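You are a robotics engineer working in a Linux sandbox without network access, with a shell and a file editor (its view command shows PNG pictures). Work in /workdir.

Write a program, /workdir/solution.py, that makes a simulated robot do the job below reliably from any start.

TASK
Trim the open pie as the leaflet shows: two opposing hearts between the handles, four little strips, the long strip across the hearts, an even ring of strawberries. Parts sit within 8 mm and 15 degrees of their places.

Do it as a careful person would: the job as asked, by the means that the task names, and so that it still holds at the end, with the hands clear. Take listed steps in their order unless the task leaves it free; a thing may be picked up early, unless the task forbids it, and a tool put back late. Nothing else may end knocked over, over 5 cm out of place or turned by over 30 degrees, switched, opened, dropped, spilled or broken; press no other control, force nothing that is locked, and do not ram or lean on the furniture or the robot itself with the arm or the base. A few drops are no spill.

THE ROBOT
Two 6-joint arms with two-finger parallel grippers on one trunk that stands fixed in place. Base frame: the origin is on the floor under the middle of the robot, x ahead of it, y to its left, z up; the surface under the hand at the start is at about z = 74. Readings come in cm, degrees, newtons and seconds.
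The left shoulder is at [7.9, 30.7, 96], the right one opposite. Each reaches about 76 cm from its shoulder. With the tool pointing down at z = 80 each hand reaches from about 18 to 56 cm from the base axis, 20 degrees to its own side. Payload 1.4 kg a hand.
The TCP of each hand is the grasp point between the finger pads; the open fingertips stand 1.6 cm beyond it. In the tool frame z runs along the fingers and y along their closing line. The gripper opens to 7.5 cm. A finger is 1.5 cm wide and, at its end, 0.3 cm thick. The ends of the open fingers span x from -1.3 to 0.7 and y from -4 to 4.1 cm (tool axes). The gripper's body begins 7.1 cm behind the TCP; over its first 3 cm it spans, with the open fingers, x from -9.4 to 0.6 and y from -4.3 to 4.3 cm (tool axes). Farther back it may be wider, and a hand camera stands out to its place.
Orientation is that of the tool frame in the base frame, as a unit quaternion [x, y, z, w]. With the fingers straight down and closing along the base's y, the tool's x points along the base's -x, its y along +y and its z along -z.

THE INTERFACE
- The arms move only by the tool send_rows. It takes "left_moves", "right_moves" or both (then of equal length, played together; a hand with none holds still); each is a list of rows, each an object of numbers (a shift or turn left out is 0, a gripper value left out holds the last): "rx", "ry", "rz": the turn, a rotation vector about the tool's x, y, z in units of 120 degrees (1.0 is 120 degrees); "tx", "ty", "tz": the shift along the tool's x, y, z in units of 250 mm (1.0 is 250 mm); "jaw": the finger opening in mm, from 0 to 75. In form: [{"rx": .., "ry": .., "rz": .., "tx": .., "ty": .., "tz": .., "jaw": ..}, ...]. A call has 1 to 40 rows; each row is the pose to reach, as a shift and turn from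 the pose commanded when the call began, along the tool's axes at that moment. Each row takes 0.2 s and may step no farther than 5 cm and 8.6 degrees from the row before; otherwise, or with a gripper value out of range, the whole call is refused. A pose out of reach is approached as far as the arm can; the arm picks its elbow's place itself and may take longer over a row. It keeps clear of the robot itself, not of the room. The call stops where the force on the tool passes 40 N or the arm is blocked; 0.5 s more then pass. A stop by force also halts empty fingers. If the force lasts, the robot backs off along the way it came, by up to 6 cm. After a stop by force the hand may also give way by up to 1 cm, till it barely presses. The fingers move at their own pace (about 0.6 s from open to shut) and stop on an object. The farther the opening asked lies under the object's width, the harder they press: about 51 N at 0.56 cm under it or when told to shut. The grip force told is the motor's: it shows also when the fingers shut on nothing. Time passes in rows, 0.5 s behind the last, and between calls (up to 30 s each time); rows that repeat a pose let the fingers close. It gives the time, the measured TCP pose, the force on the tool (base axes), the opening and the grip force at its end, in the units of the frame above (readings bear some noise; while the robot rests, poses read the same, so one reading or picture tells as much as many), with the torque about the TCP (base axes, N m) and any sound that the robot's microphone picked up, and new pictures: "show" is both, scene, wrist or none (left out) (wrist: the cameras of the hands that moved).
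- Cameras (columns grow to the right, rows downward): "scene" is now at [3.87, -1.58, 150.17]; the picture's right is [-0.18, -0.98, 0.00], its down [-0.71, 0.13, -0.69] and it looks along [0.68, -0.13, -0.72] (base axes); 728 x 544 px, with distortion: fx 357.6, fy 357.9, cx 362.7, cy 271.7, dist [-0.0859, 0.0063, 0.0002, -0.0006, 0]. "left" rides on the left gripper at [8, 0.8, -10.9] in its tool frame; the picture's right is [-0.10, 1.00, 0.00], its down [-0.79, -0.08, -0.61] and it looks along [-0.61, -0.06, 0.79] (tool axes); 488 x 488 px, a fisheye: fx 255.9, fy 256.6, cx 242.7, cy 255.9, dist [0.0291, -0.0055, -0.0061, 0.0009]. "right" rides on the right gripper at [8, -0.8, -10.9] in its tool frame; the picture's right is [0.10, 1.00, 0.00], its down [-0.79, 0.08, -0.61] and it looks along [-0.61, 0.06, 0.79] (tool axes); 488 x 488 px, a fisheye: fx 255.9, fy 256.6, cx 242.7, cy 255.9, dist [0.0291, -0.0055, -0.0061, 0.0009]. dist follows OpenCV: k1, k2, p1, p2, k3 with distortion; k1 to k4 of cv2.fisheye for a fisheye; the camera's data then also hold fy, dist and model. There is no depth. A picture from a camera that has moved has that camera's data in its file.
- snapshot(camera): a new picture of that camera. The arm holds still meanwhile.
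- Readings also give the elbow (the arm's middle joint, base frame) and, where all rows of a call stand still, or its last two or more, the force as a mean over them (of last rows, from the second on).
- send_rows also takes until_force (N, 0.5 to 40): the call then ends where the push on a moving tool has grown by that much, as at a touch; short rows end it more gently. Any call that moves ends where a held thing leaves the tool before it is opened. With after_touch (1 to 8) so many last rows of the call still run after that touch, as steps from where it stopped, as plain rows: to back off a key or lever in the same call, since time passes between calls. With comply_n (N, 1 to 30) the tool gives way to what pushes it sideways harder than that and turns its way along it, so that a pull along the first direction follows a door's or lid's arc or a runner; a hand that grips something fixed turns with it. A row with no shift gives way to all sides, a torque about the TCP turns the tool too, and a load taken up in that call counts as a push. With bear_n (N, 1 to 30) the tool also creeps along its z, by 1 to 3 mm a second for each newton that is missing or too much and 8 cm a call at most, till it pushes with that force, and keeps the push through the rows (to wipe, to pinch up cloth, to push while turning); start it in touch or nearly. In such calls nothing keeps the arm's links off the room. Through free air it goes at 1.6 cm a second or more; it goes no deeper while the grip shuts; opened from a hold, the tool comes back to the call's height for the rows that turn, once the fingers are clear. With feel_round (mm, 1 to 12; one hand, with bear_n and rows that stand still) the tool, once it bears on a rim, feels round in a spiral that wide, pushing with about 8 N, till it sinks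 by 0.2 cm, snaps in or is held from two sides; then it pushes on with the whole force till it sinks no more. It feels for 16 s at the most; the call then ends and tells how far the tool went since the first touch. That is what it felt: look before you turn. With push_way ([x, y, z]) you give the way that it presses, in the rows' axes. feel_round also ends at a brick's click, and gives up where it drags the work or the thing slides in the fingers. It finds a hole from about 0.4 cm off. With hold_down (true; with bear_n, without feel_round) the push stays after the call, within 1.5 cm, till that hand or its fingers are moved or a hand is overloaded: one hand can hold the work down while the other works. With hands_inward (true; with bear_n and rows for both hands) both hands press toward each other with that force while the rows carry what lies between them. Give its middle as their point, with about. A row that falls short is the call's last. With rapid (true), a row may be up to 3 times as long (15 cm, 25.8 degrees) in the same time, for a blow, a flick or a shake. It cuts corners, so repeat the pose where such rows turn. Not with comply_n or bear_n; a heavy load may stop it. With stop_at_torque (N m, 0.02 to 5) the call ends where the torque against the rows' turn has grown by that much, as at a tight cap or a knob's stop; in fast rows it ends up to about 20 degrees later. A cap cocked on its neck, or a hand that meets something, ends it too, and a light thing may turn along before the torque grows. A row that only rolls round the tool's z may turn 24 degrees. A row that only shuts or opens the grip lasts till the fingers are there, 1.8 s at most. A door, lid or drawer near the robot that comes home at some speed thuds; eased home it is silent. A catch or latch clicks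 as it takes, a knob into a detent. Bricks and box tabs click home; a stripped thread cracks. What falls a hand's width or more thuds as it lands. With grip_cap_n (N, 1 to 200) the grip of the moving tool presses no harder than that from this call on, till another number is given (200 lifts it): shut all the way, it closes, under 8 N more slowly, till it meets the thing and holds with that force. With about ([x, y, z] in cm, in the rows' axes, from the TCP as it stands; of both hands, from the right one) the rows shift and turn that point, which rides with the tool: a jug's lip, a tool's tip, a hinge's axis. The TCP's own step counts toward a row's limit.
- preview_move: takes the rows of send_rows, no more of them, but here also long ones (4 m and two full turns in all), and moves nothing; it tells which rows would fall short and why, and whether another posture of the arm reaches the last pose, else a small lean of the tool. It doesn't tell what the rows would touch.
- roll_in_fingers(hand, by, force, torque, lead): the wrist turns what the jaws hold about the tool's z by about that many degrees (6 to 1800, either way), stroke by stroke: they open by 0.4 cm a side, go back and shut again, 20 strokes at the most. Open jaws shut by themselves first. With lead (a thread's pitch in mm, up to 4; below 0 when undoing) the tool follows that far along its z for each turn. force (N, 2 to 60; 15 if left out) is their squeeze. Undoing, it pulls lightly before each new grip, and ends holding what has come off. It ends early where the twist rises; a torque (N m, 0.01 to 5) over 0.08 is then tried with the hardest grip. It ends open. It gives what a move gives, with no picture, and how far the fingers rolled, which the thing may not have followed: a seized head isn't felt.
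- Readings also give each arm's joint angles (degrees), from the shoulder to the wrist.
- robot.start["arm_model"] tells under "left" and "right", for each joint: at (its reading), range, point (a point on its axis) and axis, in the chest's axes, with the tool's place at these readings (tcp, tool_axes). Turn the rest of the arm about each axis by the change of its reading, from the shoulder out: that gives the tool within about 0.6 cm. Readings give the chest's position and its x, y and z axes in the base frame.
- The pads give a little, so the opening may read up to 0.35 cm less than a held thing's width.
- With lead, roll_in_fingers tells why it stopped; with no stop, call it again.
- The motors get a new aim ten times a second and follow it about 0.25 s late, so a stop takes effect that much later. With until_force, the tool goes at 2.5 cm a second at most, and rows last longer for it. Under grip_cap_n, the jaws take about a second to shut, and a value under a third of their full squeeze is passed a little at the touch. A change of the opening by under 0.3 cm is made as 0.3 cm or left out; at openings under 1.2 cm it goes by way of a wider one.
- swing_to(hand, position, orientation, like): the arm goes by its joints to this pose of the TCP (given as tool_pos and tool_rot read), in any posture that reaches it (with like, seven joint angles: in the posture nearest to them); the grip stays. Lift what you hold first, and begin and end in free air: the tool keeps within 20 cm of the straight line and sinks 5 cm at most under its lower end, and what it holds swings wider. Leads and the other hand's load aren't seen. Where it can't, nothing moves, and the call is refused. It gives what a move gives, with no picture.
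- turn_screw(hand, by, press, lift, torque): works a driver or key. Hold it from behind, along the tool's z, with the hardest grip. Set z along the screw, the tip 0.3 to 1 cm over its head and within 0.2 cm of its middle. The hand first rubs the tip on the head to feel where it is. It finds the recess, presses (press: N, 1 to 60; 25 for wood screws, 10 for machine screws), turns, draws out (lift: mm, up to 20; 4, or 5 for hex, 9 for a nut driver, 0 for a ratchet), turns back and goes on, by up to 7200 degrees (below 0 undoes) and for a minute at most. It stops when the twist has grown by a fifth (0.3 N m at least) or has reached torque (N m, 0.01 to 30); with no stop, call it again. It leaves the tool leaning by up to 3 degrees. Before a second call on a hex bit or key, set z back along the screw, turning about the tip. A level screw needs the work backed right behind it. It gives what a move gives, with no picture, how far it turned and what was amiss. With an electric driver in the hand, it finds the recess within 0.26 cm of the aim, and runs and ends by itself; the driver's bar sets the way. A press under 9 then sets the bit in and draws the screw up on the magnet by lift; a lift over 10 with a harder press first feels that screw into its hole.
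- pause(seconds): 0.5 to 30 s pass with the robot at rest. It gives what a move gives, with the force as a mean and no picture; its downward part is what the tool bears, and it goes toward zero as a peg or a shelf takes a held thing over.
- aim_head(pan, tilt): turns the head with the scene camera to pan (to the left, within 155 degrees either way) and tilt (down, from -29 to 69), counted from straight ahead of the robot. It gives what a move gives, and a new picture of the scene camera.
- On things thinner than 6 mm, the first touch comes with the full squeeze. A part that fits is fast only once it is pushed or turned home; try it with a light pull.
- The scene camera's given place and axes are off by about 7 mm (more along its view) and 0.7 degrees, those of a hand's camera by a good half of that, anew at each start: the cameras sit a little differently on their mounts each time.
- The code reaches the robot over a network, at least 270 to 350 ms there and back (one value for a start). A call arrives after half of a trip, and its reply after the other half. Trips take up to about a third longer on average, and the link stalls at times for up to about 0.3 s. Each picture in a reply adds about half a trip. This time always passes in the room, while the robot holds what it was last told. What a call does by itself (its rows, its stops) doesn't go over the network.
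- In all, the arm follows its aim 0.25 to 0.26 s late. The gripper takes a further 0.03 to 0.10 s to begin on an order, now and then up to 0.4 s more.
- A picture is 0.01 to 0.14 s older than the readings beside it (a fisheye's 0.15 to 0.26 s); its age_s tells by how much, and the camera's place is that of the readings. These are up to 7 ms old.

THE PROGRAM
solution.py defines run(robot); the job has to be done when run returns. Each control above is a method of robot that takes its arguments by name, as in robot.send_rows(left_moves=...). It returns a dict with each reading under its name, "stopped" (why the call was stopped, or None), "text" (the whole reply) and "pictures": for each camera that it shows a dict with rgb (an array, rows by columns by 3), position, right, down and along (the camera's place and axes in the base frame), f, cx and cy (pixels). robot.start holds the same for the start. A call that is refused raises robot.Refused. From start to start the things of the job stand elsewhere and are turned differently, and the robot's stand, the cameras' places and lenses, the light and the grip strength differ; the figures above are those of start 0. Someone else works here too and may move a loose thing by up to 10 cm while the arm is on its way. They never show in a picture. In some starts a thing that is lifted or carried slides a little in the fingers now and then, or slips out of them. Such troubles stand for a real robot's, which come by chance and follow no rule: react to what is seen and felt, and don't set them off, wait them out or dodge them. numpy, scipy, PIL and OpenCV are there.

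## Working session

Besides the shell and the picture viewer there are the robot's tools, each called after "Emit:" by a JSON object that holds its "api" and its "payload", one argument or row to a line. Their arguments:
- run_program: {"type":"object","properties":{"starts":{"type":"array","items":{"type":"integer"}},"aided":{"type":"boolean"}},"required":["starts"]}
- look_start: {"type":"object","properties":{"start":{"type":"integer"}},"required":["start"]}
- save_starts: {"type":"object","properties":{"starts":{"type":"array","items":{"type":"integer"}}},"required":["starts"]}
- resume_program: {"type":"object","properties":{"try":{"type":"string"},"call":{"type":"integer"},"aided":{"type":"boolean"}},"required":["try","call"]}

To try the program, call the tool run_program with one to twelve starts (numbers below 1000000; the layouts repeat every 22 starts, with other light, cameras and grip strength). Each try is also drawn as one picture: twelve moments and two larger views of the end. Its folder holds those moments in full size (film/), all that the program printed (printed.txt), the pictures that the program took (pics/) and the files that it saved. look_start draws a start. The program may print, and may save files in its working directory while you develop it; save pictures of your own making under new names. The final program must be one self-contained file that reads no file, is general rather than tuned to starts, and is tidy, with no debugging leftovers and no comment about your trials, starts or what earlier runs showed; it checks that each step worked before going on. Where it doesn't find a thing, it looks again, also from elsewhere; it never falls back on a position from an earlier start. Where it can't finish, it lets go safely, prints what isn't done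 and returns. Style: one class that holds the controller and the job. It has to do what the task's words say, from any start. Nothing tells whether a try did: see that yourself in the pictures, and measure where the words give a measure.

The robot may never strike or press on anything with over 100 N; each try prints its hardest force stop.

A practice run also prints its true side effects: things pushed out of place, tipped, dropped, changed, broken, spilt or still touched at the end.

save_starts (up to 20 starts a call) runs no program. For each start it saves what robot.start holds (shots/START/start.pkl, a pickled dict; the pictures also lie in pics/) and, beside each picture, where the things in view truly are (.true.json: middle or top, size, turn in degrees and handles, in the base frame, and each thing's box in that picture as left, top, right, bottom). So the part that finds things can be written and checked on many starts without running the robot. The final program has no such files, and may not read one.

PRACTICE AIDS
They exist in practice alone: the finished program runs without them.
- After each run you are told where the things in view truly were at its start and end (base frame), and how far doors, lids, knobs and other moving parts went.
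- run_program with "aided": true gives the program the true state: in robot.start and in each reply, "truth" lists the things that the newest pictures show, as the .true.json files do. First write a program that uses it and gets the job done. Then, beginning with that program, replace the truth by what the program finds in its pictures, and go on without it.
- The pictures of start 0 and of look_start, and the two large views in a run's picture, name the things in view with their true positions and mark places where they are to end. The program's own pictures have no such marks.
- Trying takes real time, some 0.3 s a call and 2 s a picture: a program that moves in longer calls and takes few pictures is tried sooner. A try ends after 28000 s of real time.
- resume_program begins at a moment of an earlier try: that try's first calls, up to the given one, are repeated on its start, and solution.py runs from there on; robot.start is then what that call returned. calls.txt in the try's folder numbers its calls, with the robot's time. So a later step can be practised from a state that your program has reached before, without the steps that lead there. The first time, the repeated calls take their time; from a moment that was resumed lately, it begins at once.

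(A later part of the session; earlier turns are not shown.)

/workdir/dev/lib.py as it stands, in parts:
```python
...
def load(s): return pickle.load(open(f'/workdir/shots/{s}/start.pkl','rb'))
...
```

```bash
cd /workdir && cat runs/029_start*/log.txt | grep -E "^Trouble" | cut -c1-90 | sed 's/[0-9.]\+/N/g' | sort | uniq -c | sort -rn; cat runs/029_start*/log.txt | grep -oE "held (True|False)" | sort | uniq -c; grep -n -A14 "SLIDE" runs/029_start4/log.txt | cut -c1-250 | head -50
```

```text
     31 Trouble: the fingers did not get a little strip properly
     13 Trouble: it found no way there; nothing moved
     11 Trouble: the fingers did not get a long strip properly
      9 Trouble: stopped in row N (right hand): the arm was blocked (hand on something outside); t
      8 Trouble: a little strip is not where it was
      7 Trouble: a long strip slipped out of the fingers
      6 Trouble: a little strip slipped out of the fingers
      5 Trouble: stopped in row N (right hand): the held thing left the tool; the commanded pose i
      4 Trouble: stopped in row N (left hand): the arm was blocked (hand on something outside); th
      4 Trouble: a pose was out of reach
      3 Trouble: a berry is not where it was
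      2 Trouble: the hand fell short of its aim
      2 Trouble: stopped in row N (left hand): the held thing left the tool; the commanded pose is
      2 Trouble: a heart slipped out of the fingers
      2 Trouble: a berry slipped out of the fingers
      1 Trouble: stopped in row N (right hand): the force on the tool passed its limit at N N (th
    133 held False
    655 held True
53: 41 143.5 SLIDE 19.0 [ 60.7 -14.3  74. ] 89.38772046441707
54-Trouble: a pose was out of reach
55- 44 157.1    look left slide 0.0s cam [-0.01 -0.16 -0.13  0.36 -0.19 -0.06] seen 2 pie
56-Trouble: a pose was out of reach
57: 45 159.5 SLIDE 19.0 [ 60.7 -14.3  74. ] 89.38183245735163
58-Trouble: it found no way there; nothing moved
59: 46 159.5 SLIDE 19.0 [ 60.7 -14.3  74. ] 89.38183245735163
60-Trouble: it found no way there; nothing moved
61: 47 159.5 SLIDE 19.0 [ 60.7 -14.3  74. ] 89.38183245735163
62-Trouble: it found no way there; nothing moved
63: 48 159.5 SLIDE 19.0 [ 60.7 -14.3  74. ] 89.38183245735163
64-Trouble: it found no way there; nothing moved
65: 49 159.5 SLIDE 19.0 [ 60.7 -14.3  74. ] 89.38183245735163
66-Trouble: it found no way there; nothing moved
67: 50 159.5 SLIDE 19.0 [ 60.7 -14.3  74. ] 89.38183245735163
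68-Trouble: it found no way there; nothing moved
69: 51 159.5 SLIDE 19.0 [ 60.7 -14.3  74. ] 89.38183245735163
70-Trouble: it found no way there; nothing moved
71: 52 159.5 SLIDE 19.0 [ 60.7 -14.3  74. ] 89.38183245735163
72-Trouble: it found no way there; nothing moved
73: 53 159.5 SLIDE 19.0 [ 60.7 -14.3  74. ] 89.38183245735163
74-Trouble: it found no way there; nothing moved
75: 54 159.5 SLIDE 19.0 [ 60.7 -14.3  74. ] 89.38183245735163
76-Trouble: it found no way there; nothing moved
77: 55 159.5 SLIDE 19.0 [ 60.7 -14.3  74. ] 89.38183245735163
78-Trouble: it found no way there; nothing moved
79: 56 159.5 SLIDE 19.0 [ 60.7 -14.3  74. ] 89.38183245735163
80-Trouble: it found no way there; nothing moved
81: 57 159.5 SLIDE 19.0 [ 60.7 -14.3  74. ] 89.38183245735163
82-Trouble: it found no way there; nothing moved
83- 58 159.5 PICK heart1 left cost 5.0 at [63.29 26.41 75.16]  to [ 60.73 -11.4   78.7 ] tilt 51/50 slant 0.01 w 4.23 jaw 4.9 q [ 6. 68. 40. 49. 46. 67.]
84-Trouble: a pose was out of reach
85- 60 169.0 PICK heart0 left cost 6.8 at [62.38 16.39 75.25]  to [34.5  1.5 74.4] tilt 42/42 slant 0.00 w 4.23 jaw 4.9 q [-21.  60.  55.  32. -32. -38.]
86-Trouble: a pose was out of reach
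87- 62 172.2 PICK heart1 left cost 7.0 at [63.29 26.41 75.16]  to [ 60.73 -11.4   78.7 ] tilt 51/50 slant 0.01 w 4.23 jaw 4.9 q [ 6. 68. 40. 49. 46. 67.]
88- 67 188.7    look left pick 0.1s cam [ 0.15  0.21 -0.08  0.12  0.24  0.43] seen 7 
89- 68 191.4    look left pick 0.1s cam [ 0.03 -0.03 -0.01 -0.13  0.05 -0.04] seen 5 
90- 71 197.4      settled [ 0.03 -0.01  0.02]
91- 73 200.9 STOPPED stopped in row 1 (left hand): the held thing left the tool; the commanded pose is now the measured one
92- 74 202.5      grip True 550>439/1 439>394/25 3.94 2.2
93- 75 205.2    look left pick 0.2s cam [-0.02 -0.1  -0.09  0.09  0.05 -0.03] seen 5  held True [-0.13 -0.02 -0.04  0.07  0.63 -0.27]
94- 77 212.5    look left put 0.1s cam [-0.14  0.01 -0.03  0.17 -0.42  0.07] seen 5 pie held False [0. 0. 0. 0. 0. 0.]
95- 78 215.3    look left put 0.1s cam [ 0.03  0.   -0.01 -0.05  0.11  0.07] seen 5  held True [-0.13 -0.02 -0.04  0.06 -0.2  -0.51]
```

```bash
cd /workdir && cat dev/cl.py; python dev/cl.py 029_start0 473 478 right; python dev/cl.py 035_start5 77 84 right;  python dev/cl.py 029_start4 40 46 left; python - <<'EOF'
import pickle,numpy as np
np.set_printoptions(precision=2,suppress=True,linewidth=200)
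C=pickle.load(open('/workdir/runs/029_start4/calls.pkl','rb'))
for c in C[40:46]: print(c['n'],c['control'],c['hands'],c['cmd']['left'],c['r']['text'][:300].replace('\n',' | '))
EOF
```

```text
from off import *
tag,a,b=sys.argv[1],int(sys.argv[2]),int(sys.argv[3]); h=sys.argv[4] if len(sys.argv)>4 else 'right'
C=pickle.load(open(rundir(tag)+'/calls.pkl','rb')); c=object.__new__(PieTrimmer)
std={l.split(':')[0] for l in C[3]['r']['text'].splitlines()}|{'left_mean force','right_mean force','stops so far'}
for i in range(a-1,min(b,len(C)-1)):
    c.reading=r=C[i]['r']; q=c.joints(h)
    extra=[l for l in r['text'].splitlines() if l.split(':')[0] not in std and 'joints allow' not in l and 'picture' not in l]
    print(C[i]['n'],C[i]['control'][:4],r['t'],'q',q.round(1),'cmd-q',(C[i+1]['cmd'][h]-q).round(1),'F',np.round(r[h+'_ft_force']),r[h+'_gripper_width'],r[h+'_grip_force'],' '.join(extra)[:230])
473 send 1221.8 q [-24.7  82.5  14.5  36.7   4.1   4.1] cmd-q [-0.7 -0.7  0.8 -0.2  0.3 -0.7] F [2. 0. 0.] 4.01 0.0 
474 send 1224.3 q [-24.   85.    8.1  40.4   4.7   5.1] cmd-q [-0.3 -1.8  3.2 -1.3  0.8 -0.4] F [ 4. -2.  0.] 4.01 0.1 
475 send 1226.6 q [-24.6  83.1  11.5  38.4   4.4   4.1] cmd-q [-0.8 -1.3 -0.   0.1  0.1 -0.7] F [-3.  2. -1.] 4.01 0.1 
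476 send 1229.2 q [-24.8  88.5   3.8  38.6   3.9   5.1] cmd-q [-0.6 -0.3  2.4 -1.   0.3 -0.4] F [-4.  2.  2.] 4.01 0.1 
477 send 1231.2 q [-24.3  90.3   2.3  40.8   4.5   4.4] cmd-q [-0.4 -0.2  0.1  0.3  0.6 -0.1] F [1. 0. 0.] 4.01 0.0 stopped in row 6 (right hand): the force on the tool passed its limit at 40 N (the readings are from after the stop); the commanded pose is now the measured one
478 send 1234.0 q [-24.2  80.5  11.3  42.2   4.6   4.4] cmd-q [-0.5  1.  -3.9  2.8  0.5 -0.1] F [-1.  0. -0.] 4.01 0.0 
77 send 181.7 q [29.4 51.9 66.7 67.9  4.8 42.2] cmd-q [ 0.1  0.7 -0.1 -0.2 -0.2  0.3] F [2. 0. 2.] 1.29 0.1 
78 send 183.3 q [29.3 52.  66.6 67.9  4.7 42.2] cmd-q [ 0.2  0.6 -0.  -0.2 -0.1  0.3] F [-0. -0.  0.] 0.99 1.1 
79 paus 185.2 q [29.3 52.  66.6 67.9  4.7 42.2] cmd-q [ 0.2  0.6 -0.  -0.2 -0.1  0.3] F [-0.  0.  1.] 0.99 1.5 
80 send 186.3 q [29.4 51.8 66.6 68.1  4.8 42.2] cmd-q [ 0.1  0.1 -0.1 -0.1  0.1  0. ] F [ 3.  1. -1.] 2.01 0.1 stopped in row 1 (right hand): the force on the tool passed its limit at 40 N (the readings are from after the stop); the commanded pose is now the measured one
81 send 187.4 q [29.3 51.8 66.6 68.1  4.8 42.2] cmd-q [ 0.2  0.1 -0.1 -0.1  0.1  0. ] F [2. 1. 0.] 1.33 0.1 
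82 send 189.0 q [29.3 51.8 66.6 68.1  4.8 42.2] cmd-q [ 0.2  0.1 -0.1 -0.1  0.1  0. ] F [ 2.  1. -0.] 1.02 0.1 
83 paus 190.9 q [29.3 51.8 66.6 68.   4.8 42.2] cmd-q [ 0.2  0.1 -0.1  0.   0.1  0. ] F [2. 1. 1.] 1.02 0.1 
84 send 192.0 q [29.3 51.8 66.6 68.1  4.8 42.2] cmd-q [ 0.2  0.1 -0.1 -0.1  0.1  0. ] F [-0. -0.  0.] 2.01 0.1 
40 send 140.9 q [62.1 -0.6 88.6 89.8 -0.2 -0.1] cmd-q [ 0.1 -0.3 -0.2  0.5  0.5  0.4] F [ 0. -0.  1.] 4.99 0.0 
41 send 143.5 q [62.1 -0.6 88.6 89.8 -0.2 -0. ] cmd-q [ 0.1 -0.3 -0.2  0.5  0.5  0.3] F [1. 0. 1.] 4.99 0.0 
42 send 149.5 q [ 5.5 14.3 60.8 43.9 -3.5 -0.9] cmd-q [-0.2  0.9 -0.8 -0.7 -0.3  0.1] F [-4.  0. -3.] 3.0 0.0 
43 send 154.2 q [-24.3  54.1  45.4  20.   -5.3  -1.1] cmd-q [ 0.  -0.  -0.1 -0.   0.1  0.1] F [-4.  2. -0.] 3.0 0.1 left hand out of reach, approached as far as the arm can: row 19 (row 19: the arm would meet the other arm; short by 1.8 cm and 1.0 degrees)
44 send 157.1 q [-24.3  52.9  38.5  28.1  -5.2  -1. ] cmd-q [ 0.1 -1.3 -2.   2.3 -0.  -0. ] F [ 0.  0. -2.] 3.0 0.0 
45 send 159.5 q [-24.3  52.8  38.5  28.1  -5.2  -1. ] cmd-q [ 0.1 -1.2 -2.   2.3 -0.  -0. ] F [ 0.  0. -2.] 3.0 0.1 right hand out of reach, approached as far as the arm can: row 7 (row 7: the arm would meet the other arm; short by 0.5 cm and 0.0 degrees)
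59 swin 167.4 q [-24.3  52.8  38.4  28.1  -5.2  -1. ] cmd-q [ 0.1 -1.2 -1.9  2.3 -0.  -0. ] F [ 0.  0. -2.] 3.0 0.1 
41 send_rows ['right'] [62.24 -0.92 88.4  90.3   0.34  0.32] t: 143.5 | left_tool_pos: [16.93, 50.75, 99.12] | left_tool_rot: [-0.516, 0.856, 0.012, 0.016] | left_ft_force: [0.6, 0.2, 0.8] | left_mean force: [0.75, 0.56, -0.07] | left_wrist_torque: [0.0, 0.0, 0.01] | left_gripper_width: 4.99 | left_grip_force: 0.0 | left_joint angles: [-62.1, -0.6, 0.0, 102.3, 76.1, 90.2, 0.
42 send_rows ['left'] [62.24 -0.92 88.4  90.3   0.34  0.32] t: 149.5 | left_tool_pos: [57.42, 35.92, 112.58] | left_tool_rot: [-0.064, 0.859, 0.047, 0.506] | left_ft_force: [-4.0, 0.5, -2.6] | left_wrist_torque: [-0.04, 0.06, -0.02] | left_gripper_width: 3.0 | left_grip_force: 0.0 | left_joint angles: [-5.5, 14.3, 0.0, 74.5, 30.2, 93.5, 0.9] | left_elbow: [14.5, 30.81, 121.
43 send_rows ['left'] [ 5.3  15.19 60.03 43.21 -3.76 -0.8 ] t: 154.2 | left_tool_pos: [67.63, 3.76, 91.69] | left_tool_rot: [0.151, 0.85, -0.071, 0.5] | left_ft_force: [-4.4, 2.4, -0.1] | left_wrist_torque: [0.02, 0.08, -0.04] | left_gripper_width: 3.0 | left_grip_force: 0.1 | left_joint angles: [24.3, 54.1, 0.0, 59.1, 6.3, 95.3, 1.1] | left_elbow: [27.29, 20.4, 111.49] | lef
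44 send_rows ['left'] [-24.27  54.1   45.27  19.99  -5.23  -1.04] t: 157.1 | left_tool_pos: [67.64, 3.79, 95.72] | left_tool_rot: [0.151, 0.85, -0.072, 0.5] | left_ft_force: [0.1, 0.0, -2.1] | left_mean force: [-0.52, 0.37, -2.5] | left_wrist_torque: [-0.07, -0.03, -0.04] | left_gripper_width: 3.0 | left_grip_force: 0.0 | left_joint angles: [24.3, 52.9, 0.0, 52.2, 14.4, 95.2, 1.0
45 send_rows ['right'] [-24.24  51.64  36.43  30.41  -5.21  -1.02] t: 159.5 | left_tool_pos: [67.64, 3.77, 95.77] | left_tool_rot: [0.151, 0.849, -0.072, 0.5] | left_ft_force: [0.0, 0.2, -1.6] | left_wrist_torque: [-0.04, 0.0, 0.0] | left_gripper_width: 3.0 | left_grip_force: 0.1 | left_joint angles: [24.3, 52.8, 0.0, 52.2, 14.4, 95.2, 1.0] | left_elbow: [27.01, 20.51, 111.9] | righ
59 swing_to [] [-24.24  51.64  36.43  30.41  -5.21  -1.02] t: 167.4 | left_tool_pos: [67.65, 3.73, 95.95] | left_tool_rot: [0.151, 0.849, -0.072, 0.501] | left_ft_force: [0.0, 0.4, -1.9] | left_wrist_torque: [-0.05, -0.08, -0.02] | left_gripper_width: 3.0 | left_grip_force: 0.1 | left_joint angles: [24.3, 52.8, 0.0, 52.1, 14.4, 95.2, 1.0] | left_elbow: [26.99, 20.51, 112.0
```

```bash
cd /workdir && cat src/p2_see.py
```

```text
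class PieTrimmer:
    def __init__(self, robot):
        self.robot, self.reading = robot, robot.start
        self.state, self.spread = np.zeros(0), np.zeros((0, 0))
        self.head = self.allot(HEAD_SPREAD)
        self.arms = {hand: self.new_arm(hand) for hand in HANDS}
        self.pie = self.new_thing("pie")
        self.parts = [self.new_thing(kind) for kind, *_ in DESIGN]
        self.tint, self.looks = {}, 0
        self.ground = np.full(MAP_SHAPE, TABLE, np.float32)
        self.table, self.clutter = np.ones(MAP_SHAPE, bool), np.zeros(MAP_SHAPE, bool)
        self.reserved = np.zeros(MAP_SHAPE, bool)

    # ---- What is known: the filter's state ----

    def allot(self, spread):
        slots = np.arange(len(spread)) + len(self.state)
        self.state = np.r_[self.state, np.zeros(len(spread))]
        self.spread = np.pad(self.spread, (0, len(spread)))
        self.spread[slots, slots] = np.square(spread)
        return slots

    def new_arm(self, hand):
        q = self.joints(hand)
        mount = inverse(shift(arm_base(hand)) @ forward(q)) @ self.told_pose(self.reading["pictures"][hand])
        arm = Record(slots=self.allot(ARM_SPREAD), mount=mount, last_look=q, lean=0.0, command=q, in_step=False,
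                     lag=FRICTION_LAG.copy(), sag=np.zeros(6), parked=False, held=None)
        self.state[arm.slots[SLACK]] = BACKLASH
        return arm

    def new_thing(self, kind):
        return Record(kind=kind, slots=self.allot(np.zeros(6)), origin=None, hand=None, seen=-1, lost=True,
                      sought=False, place=None, setbacks=0, doubts=0)

    def joints(self, hand):
        angles, side = self.reading[hand + "_joint angles"], SIDE[hand]
        return np.array([-side * angles[0], angles[1], angles[3] - ELBOW_KINK, angles[4] + ELBOW_KINK,
                         -side * (angles[5] - 90), -side * angles[6]])

    def jaw(self, hand):
        return self.reading[hand + "_gripper_width"]

    def arm_errors(self, hand, state):
        """Where the arm's base truly is, and by how much its joints truly differ from their readings."""
        arm = self.arms[hand]
        errors = state[..., arm.slots]
        offset = errors[..., OFFSET] + errors[..., LOCAL]
        offset[..., 0] -= errors[..., SLACK] * arm.lean
        return shift(arm_base(hand)) @ rigid(errors[..., STAND]), offset

    def tool_pose(self, hand, q=None, state=None):
        base, offset = self.arm_errors(hand, self.state if state is None else state)
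        return base @ forward((self.joints(hand) if q is None else q) + offset)

    def joints_for(self, hand, pose):
        base, offset = self.arm_errors(hand, self.state)
        return backward(inverse(base) @ pose) - offset

    @staticmethod
    def told_pose(picture):
        pose = shift(picture["position"])
        left, _, right = np.linalg.svd(np.transpose([picture[axis] for axis in ("right", "down", "along")]))
        pose[:3, :3] = left @ right
        return pose

    def camera_pose(self, view, state=None):
        state = self.state if state is None else state
        if view.camera == "scene":
            return self.told_pose(view.lens) @ rigid(state[..., self.head])
        arm = self.arms[view.camera]
        return self.tool_pose(view.camera, state=state) @ arm.mount @ rigid(state[..., arm.slots[MOUNT]])

    def local_pose(self, thing, state=None):
        """A thing's pose in the room, or in the hand that holds it."""
        if thing.kind == "fingers":
            return thing.origin
        error = rigid((self.state if state is None else state)[..., thing.slots])
        pose = error @ thing.origin
        pose[..., :3, 3] = error[..., :3, 3] + thing.origin[:3, 3]
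        return pose

    def pose(self, thing, state=None):
        pose = self.local_pose(thing, state)
        return self.tool_pose(thing.hand, state=state) @ pose if thing.hand else pose

    def position(self, thing):
        return self.pose(thing)[:3, 3]

    def suppose(self, thing, pose, spread, hand=None):
        """Forget where the thing was, and take it to be about here."""
        thing.origin, thing.hand = pose, hand
        self.state[thing.slots] = self.spread[thing.slots] = self.spread[:, thing.slots] = 0
        self.spread[thing.slots, thing.slots] = np.square(spread)

    def suppose_resting(self, thing, spot, yaw, lying=False, spread=(1.5, 30.0)):
        floor, doubt = self.floor_under(thing, spot)
        pose = resting_pose(thing.kind, spot, floor, yaw, LYING_TILT * lying)
        rock = 0.02 if thing is self.pie else 0.3 + 10 * doubt
        spin = 0.0 if thing.kind == "berry" and not lying else spread[1]
        self.suppose(thing, pose, [spread[0], spread[0], doubt, rock, rock, spin])

    def floor_under(self, thing, spot):
        """The height of what a thing at this spot rests on, and how sure that is."""
        if thing is self.pie:
            return TABLE, 0.02
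        if self.on_pie(spot):
            under = [other for other in self.resting() if other is not thing and other.kind == "heart"
                     and thing.kind == "long strip" and length(self.position(other)[:2] - spot[:2]) < 5]
            return FILLING + PASTRY_THICKNESS * bool(under), 0.08
        around = self.ground[cells(spot[:2] + circle(1.5, 8))]
        if np.ptp(around) == 0:
            return float(around[0]), 0.04
        return (TABLE + BOARD) / 2, 0.4

    def on_pie(self, spot):
        return self.pie.origin is not None and length(spot[:2] - self.position(self.pie)[:2]) < 12.0

    def resting(self):
        return [part for part in self.parts if part.origin is not None and not part.hand]

    def is_lying(self, thing):
        return thing.kind == "berry" and self.pose(thing)[Z, Z] < 0.8

    def yaw(self, thing, pose=None):
        pose = self.pose(thing) if pose is None else pose
        return bearing(pose[:3, Z] if thing.kind == "berry" and pose[Z, Z] < 0.8 else pose[:3, X])

    # ---- Seeing ----

    def make_view(self, camera, picture):
        """Turn a picture into colour fields, and mark what the hand itself hides."""
        view = Record(camera=camera, lens=picture)
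        image = cv2.GaussianBlur(np.asarray(picture["rgb"], np.float32), (0, 0), 0.8)
        view.hidden = np.ones(image.shape[:2], np.uint8)
        view.hidden[4:-4, 4:-4] = 0
        if camera != "scene":
            rows, columns = np.indices(view.hidden.shape)
            view.hidden[np.hypot(columns - picture["cx"], rows - picture["cy"]) > 1.08 * picture["f"]] = 1
        if camera not in self.tint:
            pixels = self.pixels(view, np.c_[(*combinations(np.arange(28, 76), np.arange(-70, 40)),
                                              np.full(48 * 110, TABLE))])
            colours = sample(image, pixels)[:, 0]
            grey = colours[(colours.min(1) > 50) & (np.ptp(colours, axis=1) < 0.22 * colours.max(1))]
            self.tint[camera] = np.median(grey / grey.mean(1, keepdims=True), 0) if len(grey) else np.ones(3)
        view.image = image / self.tint[camera].astype(np.float32)
        red, green, blue = np.moveaxis(view.image, -1, 0)
        redness = (red - green) / (red + green + 8)
        cream = np.clip(((green - blue) / (green + blue + 30) - 0.2 * np.maximum(redness, 0)) / 0.085, 0, 1)
        ripe = 1.15 * np.log(np.maximum(red - green, 17) + 10) + 2.35 * np.maximum((red - blue) / (red + blue + 8), 0.45)
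        view.fields = {"ripe": cv2.morphologyEx(ripe - 4.85, cv2.MORPH_CLOSE, disc(2)), "red": np.clip(redness / 0.45, 0, 1), "cream": cream,
                       "pale": np.clip((0.38 - redness) / 0.3, 0, 1), "filling": np.clip((redness - 0.12) / 0.4, 0, 1),
                       "blue": np.clip((blue - red) / (blue + red + 20) / 0.065, 0, 1),
                       "dark": -np.log(red + 12) / 0.7, "bright": np.log(red + 12) / 0.3}
        return view

    def pixels(self, view, points):
        return project(view.lens, apply(inverse(self.camera_pose(view)), points))

    def hide_hand(self, view):
        jaw, tool = self.jaw(view.camera), self.tool_pose(view.camera)
        for solid in (*fingers(FINGER_END, jaw), *fingers(FINGER_ROOT, jaw), PALM, MOTOR):
            fill_hull(view.hidden, self.pixels(view, apply(tool, solid)), 1, rim=3)

    def silhouettes(self, view, things, rim):
        mask = np.zeros_like(view.hidden)
        into_camera = inverse(self.camera_pose(view))
        for thing in things:
            points = apply(into_camera @ self.pose(thing), SHAPES[thing.kind])
            if unit(points.mean(0))[Z] > 0.1:
                fill_hull(mask, project(view.lens, points), 1, rim)
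        return mask

    def crust_mask(self, view):
        mask, pie = self.silhouettes(view, [self.pie], 1), self.pose(self.pie)
        filling = filling_outline((inverse(pie) @ self.camera_pose(view))[:3, 3])[0] * [0.97, 0.97, 1]
        fill_hull(mask, self.pixels(view, apply(pie, filling)), 0)
        return mask

    def edges_of(self, view, thing, eye):
        """The outlines of a thing that can be followed: points, normals, colour fields and model error."""
        if thing.kind == "pie":
            return [(*filling_outline(eye), ["filling"], 0.08), (*handles_outline(eye), ["blue"], 0.06)]
        if thing.kind == "fingers":
            pairs = [outline(finger, eye, 70) for finger in fingers(FINGER_END, self.jaw(view.camera))]
            return [(points[points[:, Z] > -0.5], normals[points[:, Z] > -0.5], ["dark"], 0.03)
                    for points, normals in pairs]
        points, normals = outline(self.arms[thing.hand].held.shape if thing.hand else SHAPES[thing.kind], eye, 40)
        real = (thing.kind != "heart") | (abs(points[:, X]) > 0.9) | (points[:, Y] < 0)
        if thing.kind == "berry":
            return [(points, normals, *((["ripe"], 0.12) if self.is_on_pie(thing) else (["red", "ripe"], 0.035)))]
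        return [(points[real], normals[real], ["pale", "cream"], 0.035)]

    def fit(self, view, thing):
        """Pull a thing's outline onto the edges in a view. Gives the filter's update and how well it fits."""
        camera_slots = self.head if view.camera == "scene" else self.arms[view.camera].slots
        slots = thing.slots if thing.hand and thing.kind != "fingers" else np.r_[camera_slots, thing.slots]
        prior = self.spread[np.ix_(slots, slots)]
        nudges = np.zeros((len(slots) + 1, len(self.state)))
        nudges[np.arange(len(slots)) + 1, slots] = 1e-3
        others = [other for other in self.parts if other is not thing and not other.lost]
        covered = self.silhouettes(view, others, 2) | view.hidden
        if thing.kind in PINCHES and not self.pie.lost:
            covered |= self.crust_mask(view)
        behind_pie = covered | self.silhouettes(view, [self.pie] * (thing is not self.pie and not self.pie.lost), 2)
        change, reach, focal = np.zeros(len(slots)), None, view.lens["f"]
        result = Record(shown=0.0, misfit=1.0, surprise=0.0, gain=None)
        for rounds_left in range(12, 0, -1):
            states = self.state + nudges
            states[:, slots] += change
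            poses = self.pose(thing, states)
            relative = inverse(self.camera_pose(view, states)) @ poses
            if unit(relative[0, :3, 3])[Z] < 0.2:
                return result
            found, total, shown = [], 0, 0
            for points, normals, fields, error in self.edges_of(view, thing, inverse(relative[0])[:3, 3]):
                if not len(points):
                    continue
                seen_at = apply(relative, points)
                normals = normals @ relative[0, :3, :3].T
                pixels = project(view.lens, seen_at[0])
                across = unit(project(view.lens, seen_at[0] + 0.01 * normals) - pixels)
                scale = focal / length(seen_at[0])
                slope = 1e3 * np.einsum("nkj,kj->kn", seen_at[1:] - seen_at[0], normals) * scale[:, None]
                if reach is None:
                    reach = np.clip(2 + 2.5 * np.sqrt(np.sum(slope @ prior * slope, 1).mean()), 4, 70)
                offset, good = find_edges([view.fields[name] for name in fields], pixels, across, reach)
                low = apply(poses[0], points)[:, Z] < FILLING - 0.5
                free = [np.where(low, sample(behind_pie, at, 1)[:, 0], sample(covered, at, 1)[:, 0]) == 0
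                        for at in (pixels, pixels + offset[:, None] * across)]
                total, shown = total + len(points), shown + free[0].sum()
                miss = np.sum(rays(view.lens, pixels + offset[:, None] * across) * normals, 1) * focal
                found.append(np.c_[miss, np.hypot(0.3, error * scale), slope][good & free[0] & free[1]])
            found = np.vstack(found)
            result.shown = shown / total
            if len(found) < 8:
                return Record(shown=result.shown, misfit=1.0, surprise=0.0, gain=None)
            miss, noise, slope = found[:, 0], found[:, 1], found[:, 2:]
            weight = 1 / (1 + (miss / np.maximum(reach / 2, 2 * noise)) ** 2) ** 2 / noise ** 2
            weight *= min(1.0, (30 if thing is self.pie else 12) / shown)
            weights = np.diag(weight) - np.outer(weight, weight) / (weight.sum() + 4.0)
            information = slope.T @ weights @ slope
            solver = np.linalg.inv(np.eye(len(slots)) + information @ prior)
            gain = solver @ slope.T @ weights @ (miss + slope @ change)
            step, change = slope @ (prior @ gain - change), prior @ gain
            if reach <= 3 and (abs(step).max() < 0.3 or rounds_left == 1):
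                break
            reach = max(3.0, min(0.65 * reach, 3.0 * 1.6 ** (rounds_left - 3)))
        miss = miss - step
        miss -= np.clip(np.median(miss), -1, 1)
        result.misfit = (np.minimum((miss / (3 * noise)) ** 2, 1).sum() + shown - len(miss)) / shown
        result.surprise, result.slots = gain @ prior @ gain, slots
        result.gain, result.shrink = gain, solver @ information
        return result

    def accept(self, thing, fit):
        link = self.spread[:, fit.slots]
        self.state += link @ fit.gain
        self.spread -= link @ fit.shrink @ link.T
        self.spread = (self.spread + self.spread.T) / 2
        thing.seen, thing.lost, thing.sought, thing.doubts = self.looks, False, False, 0

    def try_guess(self, view, thing, guess):
        self.suppose_resting(thing, *guess, spread=(2.0, 12.0) if thing is self.pie else (0.6, 25.0))
        return self.fit(view, thing)

    def best_guess(self, view, thing, spot):
        """The resting pose (spot, yaw, lying) near a spot in which a thing fits a view best, and its misfit."""
        if thing.kind == "berry":
            in_ring = self.on_pie(spot) and any(length(self.goals(index)[0, :2, 3] - spot[:2]) < 0.9 for index in RING)
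            guesses = [(spot, 0.0, False)] + [(spot, yaw, True) for yaw in range(0, 360, 45) if not in_ring]
        else:
            count = {"heart": 10, "little strip": 5, "long strip": 12, "pie": 12}[thing.kind]
            guesses = [(spot, yaw, False) for yaw in np.arange(count) * SYMMETRY[thing.kind] / count]
        before, scores = (self.state.copy(), self.spread.copy(), thing.origin), []
        for guess in guesses:
            fit = self.try_guess(view, thing, guess)
            scores.append(fit.misfit + 0.04 * guess[2] + (fit.shown < 0.45))
        self.state, self.spread, thing.origin = before
        return Record(guess=guesses[np.argmin(scores)], misfit=min(scores))

    def adopt(self, view, thing, guess):
        before = None if thing.origin is None else self.pose(thing)
        fit = self.try_guess(view, thing, guess)
        if fit.gain is not None:
            self.accept(thing, fit)
        if thing is self.pie and before is not None:
            self.take_along(before)

    def take_along(self, before):
        """The pie has moved from this pose, and with it all that lies on it."""
        after = min(alike("pie", self.pose(self.pie)), key=lambda pose: -pose[:3, X] @ before[:3, X])
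        self.pie.origin = self.pie.origin @ inverse(self.pose(self.pie)) @ after
        for part in self.resting():
            if length(self.position(part)[:2] - before[:2, 3]) < 12.0:
                self.suppose(part, after @ inverse(before) @ self.pose(part), [0.3, 0.3, 0.08, 1.0, 1.0, 2.0])

    def follow(self, view, thing):
        """Check a thing at the place where it is believed to be. A part on the pie is given one more chance."""
        fit = self.fit(view, thing)
        good = fit.shown > 0.3 and fit.misfit < 0.45 and fit.surprise < 25
        eye = self.camera_pose(view)[:3, 3]
        distance = length(self.position(thing) - eye)
        near = distance < 36 and (eye[Z] - FILLING > 0.42 * distance or not self.is_on_pie(thing))
        gone = fit.shown > 0.6 and (near or view.camera == "scene") and (fit.misfit > 0.6 or fit.surprise > 25)
        settled = thing is not self.pie and self.is_on_pie(thing) and not thing.lost
        thing.doubts += gone
        vague = not good or thing.kind == "berry" and fit.misfit > 0.12
        if near and fit.shown > 0.6 and (thing.doubts > 1 if settled else vague):
            best = self.best_guess(view, thing, self.position(thing))
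            if best.misfit < (0.6 * fit.misfit if good else 0.3) and not self.is_taken(thing, best.guess[0]):
                return self.adopt(view, thing, best.guess)
        if good:
            self.accept(thing, fit)
        elif gone and thing.doubts > settled:
            thing.lost = True

    def follow_held(self, view, hand):
        """See how the thing sits in the fingers; it may have slid."""
        held = self.arms[hand].held
        for spread, misfit in ((SEATED, 0.25), (SLID, 0.3)):
            self.suppose(held.thing, held.seat, spread, hand)
            fit = self.fit(view, held.thing)
            if fit.misfit < misfit and fit.surprise < 12:
                self.accept(held.thing, fit)
                held.seat = self.local_pose(held.thing) if spread is SLID else held.seat
                return
        self.suppose(held.thing, held.seat, SEATED, hand)

    def is_taken(self, thing, spot):
        return any(other is not thing and other.kind == thing.kind and not other.lost
                   and length(self.position(other)[:2] - spot[:2]) < 1.5 for other in self.resting())

    def candidates(self, view, kind):
        """Spots where a patch of the kind's colour and size shows that no known thing accounts for."""
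        known = [thing for thing in self.parts if not thing.lost and kind != "pie"]
        mask = view.fields["red" if kind in ("berry", "pie") else "cream"] > 0.55
        if kind == "berry" and not self.pie.lost:
            filling = mask & (self.silhouettes(view, [self.pie], 2) > 0)
            fallen = any(part.lost and part.origin is not None and part.kind == kind for part in self.parts)
            level = np.median(view.fields["ripe"][filling]) + 0.6 if fallen and filling.any() else np.inf
            mask &= ~filling | (view.fields["ripe"] > level)
        mask &= (view.hidden == 0) & (self.silhouettes(view, known, 2) == 0)
        mask = cv2.morphologyEx(mask.astype(np.uint8), cv2.MORPH_OPEN, disc(1))
        mask = cv2.morphologyEx(mask, cv2.MORPH_CLOSE, disc(1))
        count, labels, stats, middles = cv2.connectedComponentsWithStats(mask)
        least, most = {"heart": (7, 26), "little strip": (2, 9), "long strip": (6, 22),
                       "berry": (2.5, 24), "pie": (100, 480)}[kind]
        camera, spots = self.camera_pose(view), []
        for label in np.flatnonzero(stats[1:, cv2.CC_STAT_AREA] > 15) + 1:
            pixels = middles[label][None]
            if kind == "berry":
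                depth = ndimage.gaussian_filter(ndimage.distance_transform_edt(labels == label), 1.0)
                tops = (depth == ndimage.maximum_filter(depth, 5)) & (depth > 0.7 * depth.max())
                pixels = np.argwhere(tops)[:4, ::-1]
            for ray in rays(view.lens, pixels) @ camera[:3, :3].T:
                if ray[Z] > -0.2:
                    continue
                upper, lower = (camera[:3, 3] + ray * (height - camera[Z, 3]) / ray[Z]
                                for height in (FILLING + 0.4, BOARD + (0.9 if kind == "berry" else 0.4)))
                spot = upper if kind == "pie" or self.on_pie(upper) else lower
                area = stats[label, cv2.CC_STAT_AREA] * (length(spot - camera[:3, 3]) / view.lens["f"]) ** 2
                by_table = self.table[cells(spot[:2] + circle(8.0))].any() and not self.clutter[cells(spot)]
                if least < area < most and by_table and min(self.reaches(spot)) < 81:
                    spots.append(spot)
        return spots

    def discover(self, view, kind):
        """Give the lost things of a kind the unexplained patches that fit best."""
        lost = [thing for thing in (self.pie, *self.parts) if thing.kind == kind and thing.lost and not thing.hand]
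        finds = [self.best_guess(view, lost[0], spot) for spot in (self.candidates(view, kind) if lost else [])]
        for find in sorted(finds, key=lambda find: find.misfit):
            spot = find.guess[0]
            lost.sort(key=lambda thing: 15 if thing.origin is None else length(self.position(thing) - spot))
            if lost and find.misfit < 0.35 and not self.is_taken(lost[0], spot):
                self.adopt(view, lost.pop(0), find.guess)

    def study(self, view):
        """Bring everything that is known up to date with a view."""
        self.looks += 1
        if view.camera != "scene":
            arm, q = self.arms[view.camera], self.joints(view.camera)
            kept, slots = 0.93 * np.exp(-length(q - arm.last_look) / 50), arm.slots[LOCAL]
            arm.last_look = q
            self.state[slots] *= kept
            self.spread[slots] *= kept
            self.spread[:, slots] *= kept
            self.spread[slots, slots] += (1 - kept ** 2) * LOCAL_SPREAD ** 2
            if not arm.held:
                tips = Record(kind="fingers", slots=np.zeros(0, int), origin=np.eye(4), hand=view.camera)
                fit = self.fit(view, tips)
                if fit.misfit < 0.4:
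                    self.accept(tips, fit)
            self.hide_hand(view)
            if arm.held:
                self.follow_held(view, view.camera)
        if self.pie.origin is not None:
            self.follow(view, self.pie)
        self.discover(view, "pie")
        middle = self.camera_pose(view)[:3, 3]
        for thing in sorted(self.resting(), key=lambda part: length(self.position(part) - middle)):
            self.follow(view, thing)
        for kind in ("long strip", "heart", "little strip", "berry"):
            self.discover(view, kind)

    def map_table(self, view):
        """Map the table's top, the two boards on it, and whatever else stands there."""
        rows, columns = np.indices(MAP_SHAPE).reshape(2, -1)
        points = np.c_[np.c_[rows, columns] * CELL + MAP_CORNER, np.full(len(rows), BOARD)]
        pixels = self.pixels(view, points).reshape(MAP_SHAPE + (2,))
        image = np.log(cv2.GaussianBlur(view.image, (0, 0), 1.2) + 10)
        rough = np.hypot(cv2.Sobel(image, -1, 1, 0), cv2.Sobel(image, -1, 0, 1)).max(2) / 8
        plain = (rough < 0.022) & (np.ptp(image, axis=2) < 0.17) & (view.hidden == 0)
        patches = []
        for field, narrowest in ((plain, 6), (view.fields["red"] > 0.6, 12)):
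            mask = cv2.morphologyEx(sample(field.astype(np.uint8), pixels), cv2.MORPH_OPEN, disc(narrowest))
            _, labels, stats, _ = cv2.connectedComponentsWithStats(mask, connectivity=4)
            patches.append(labels == np.argmax(stats[1:, cv2.CC_STAT_AREA]) + 1)
        table, accounted = np.zeros(MAP_SHAPE, np.uint8), patches[0].astype(np.uint8)
        fill_hull(table, np.argwhere(patches[0])[:, ::-1], 1)
        fill_hull(accounted, np.argwhere(patches[1])[:, ::-1], 1, rim=int(6 / CELL))
        self.table, self.ground[:] = table > 0, TABLE
        for field in (image.min(2) / 0.2, view.fields["red"] / 0.4):
            corners = find_board(sample(field, pixels))
            fill_hull(self.ground, corners, BOARD)
            fill_hull(accounted, corners, 1, rim=int(3 / CELL))
        unknown = (self.table & (accounted == 0)).astype(np.uint8)
        self.clutter = cv2.morphologyEx(unknown, cv2.MORPH_OPEN, disc(5.5 / CELL)) > 0
```

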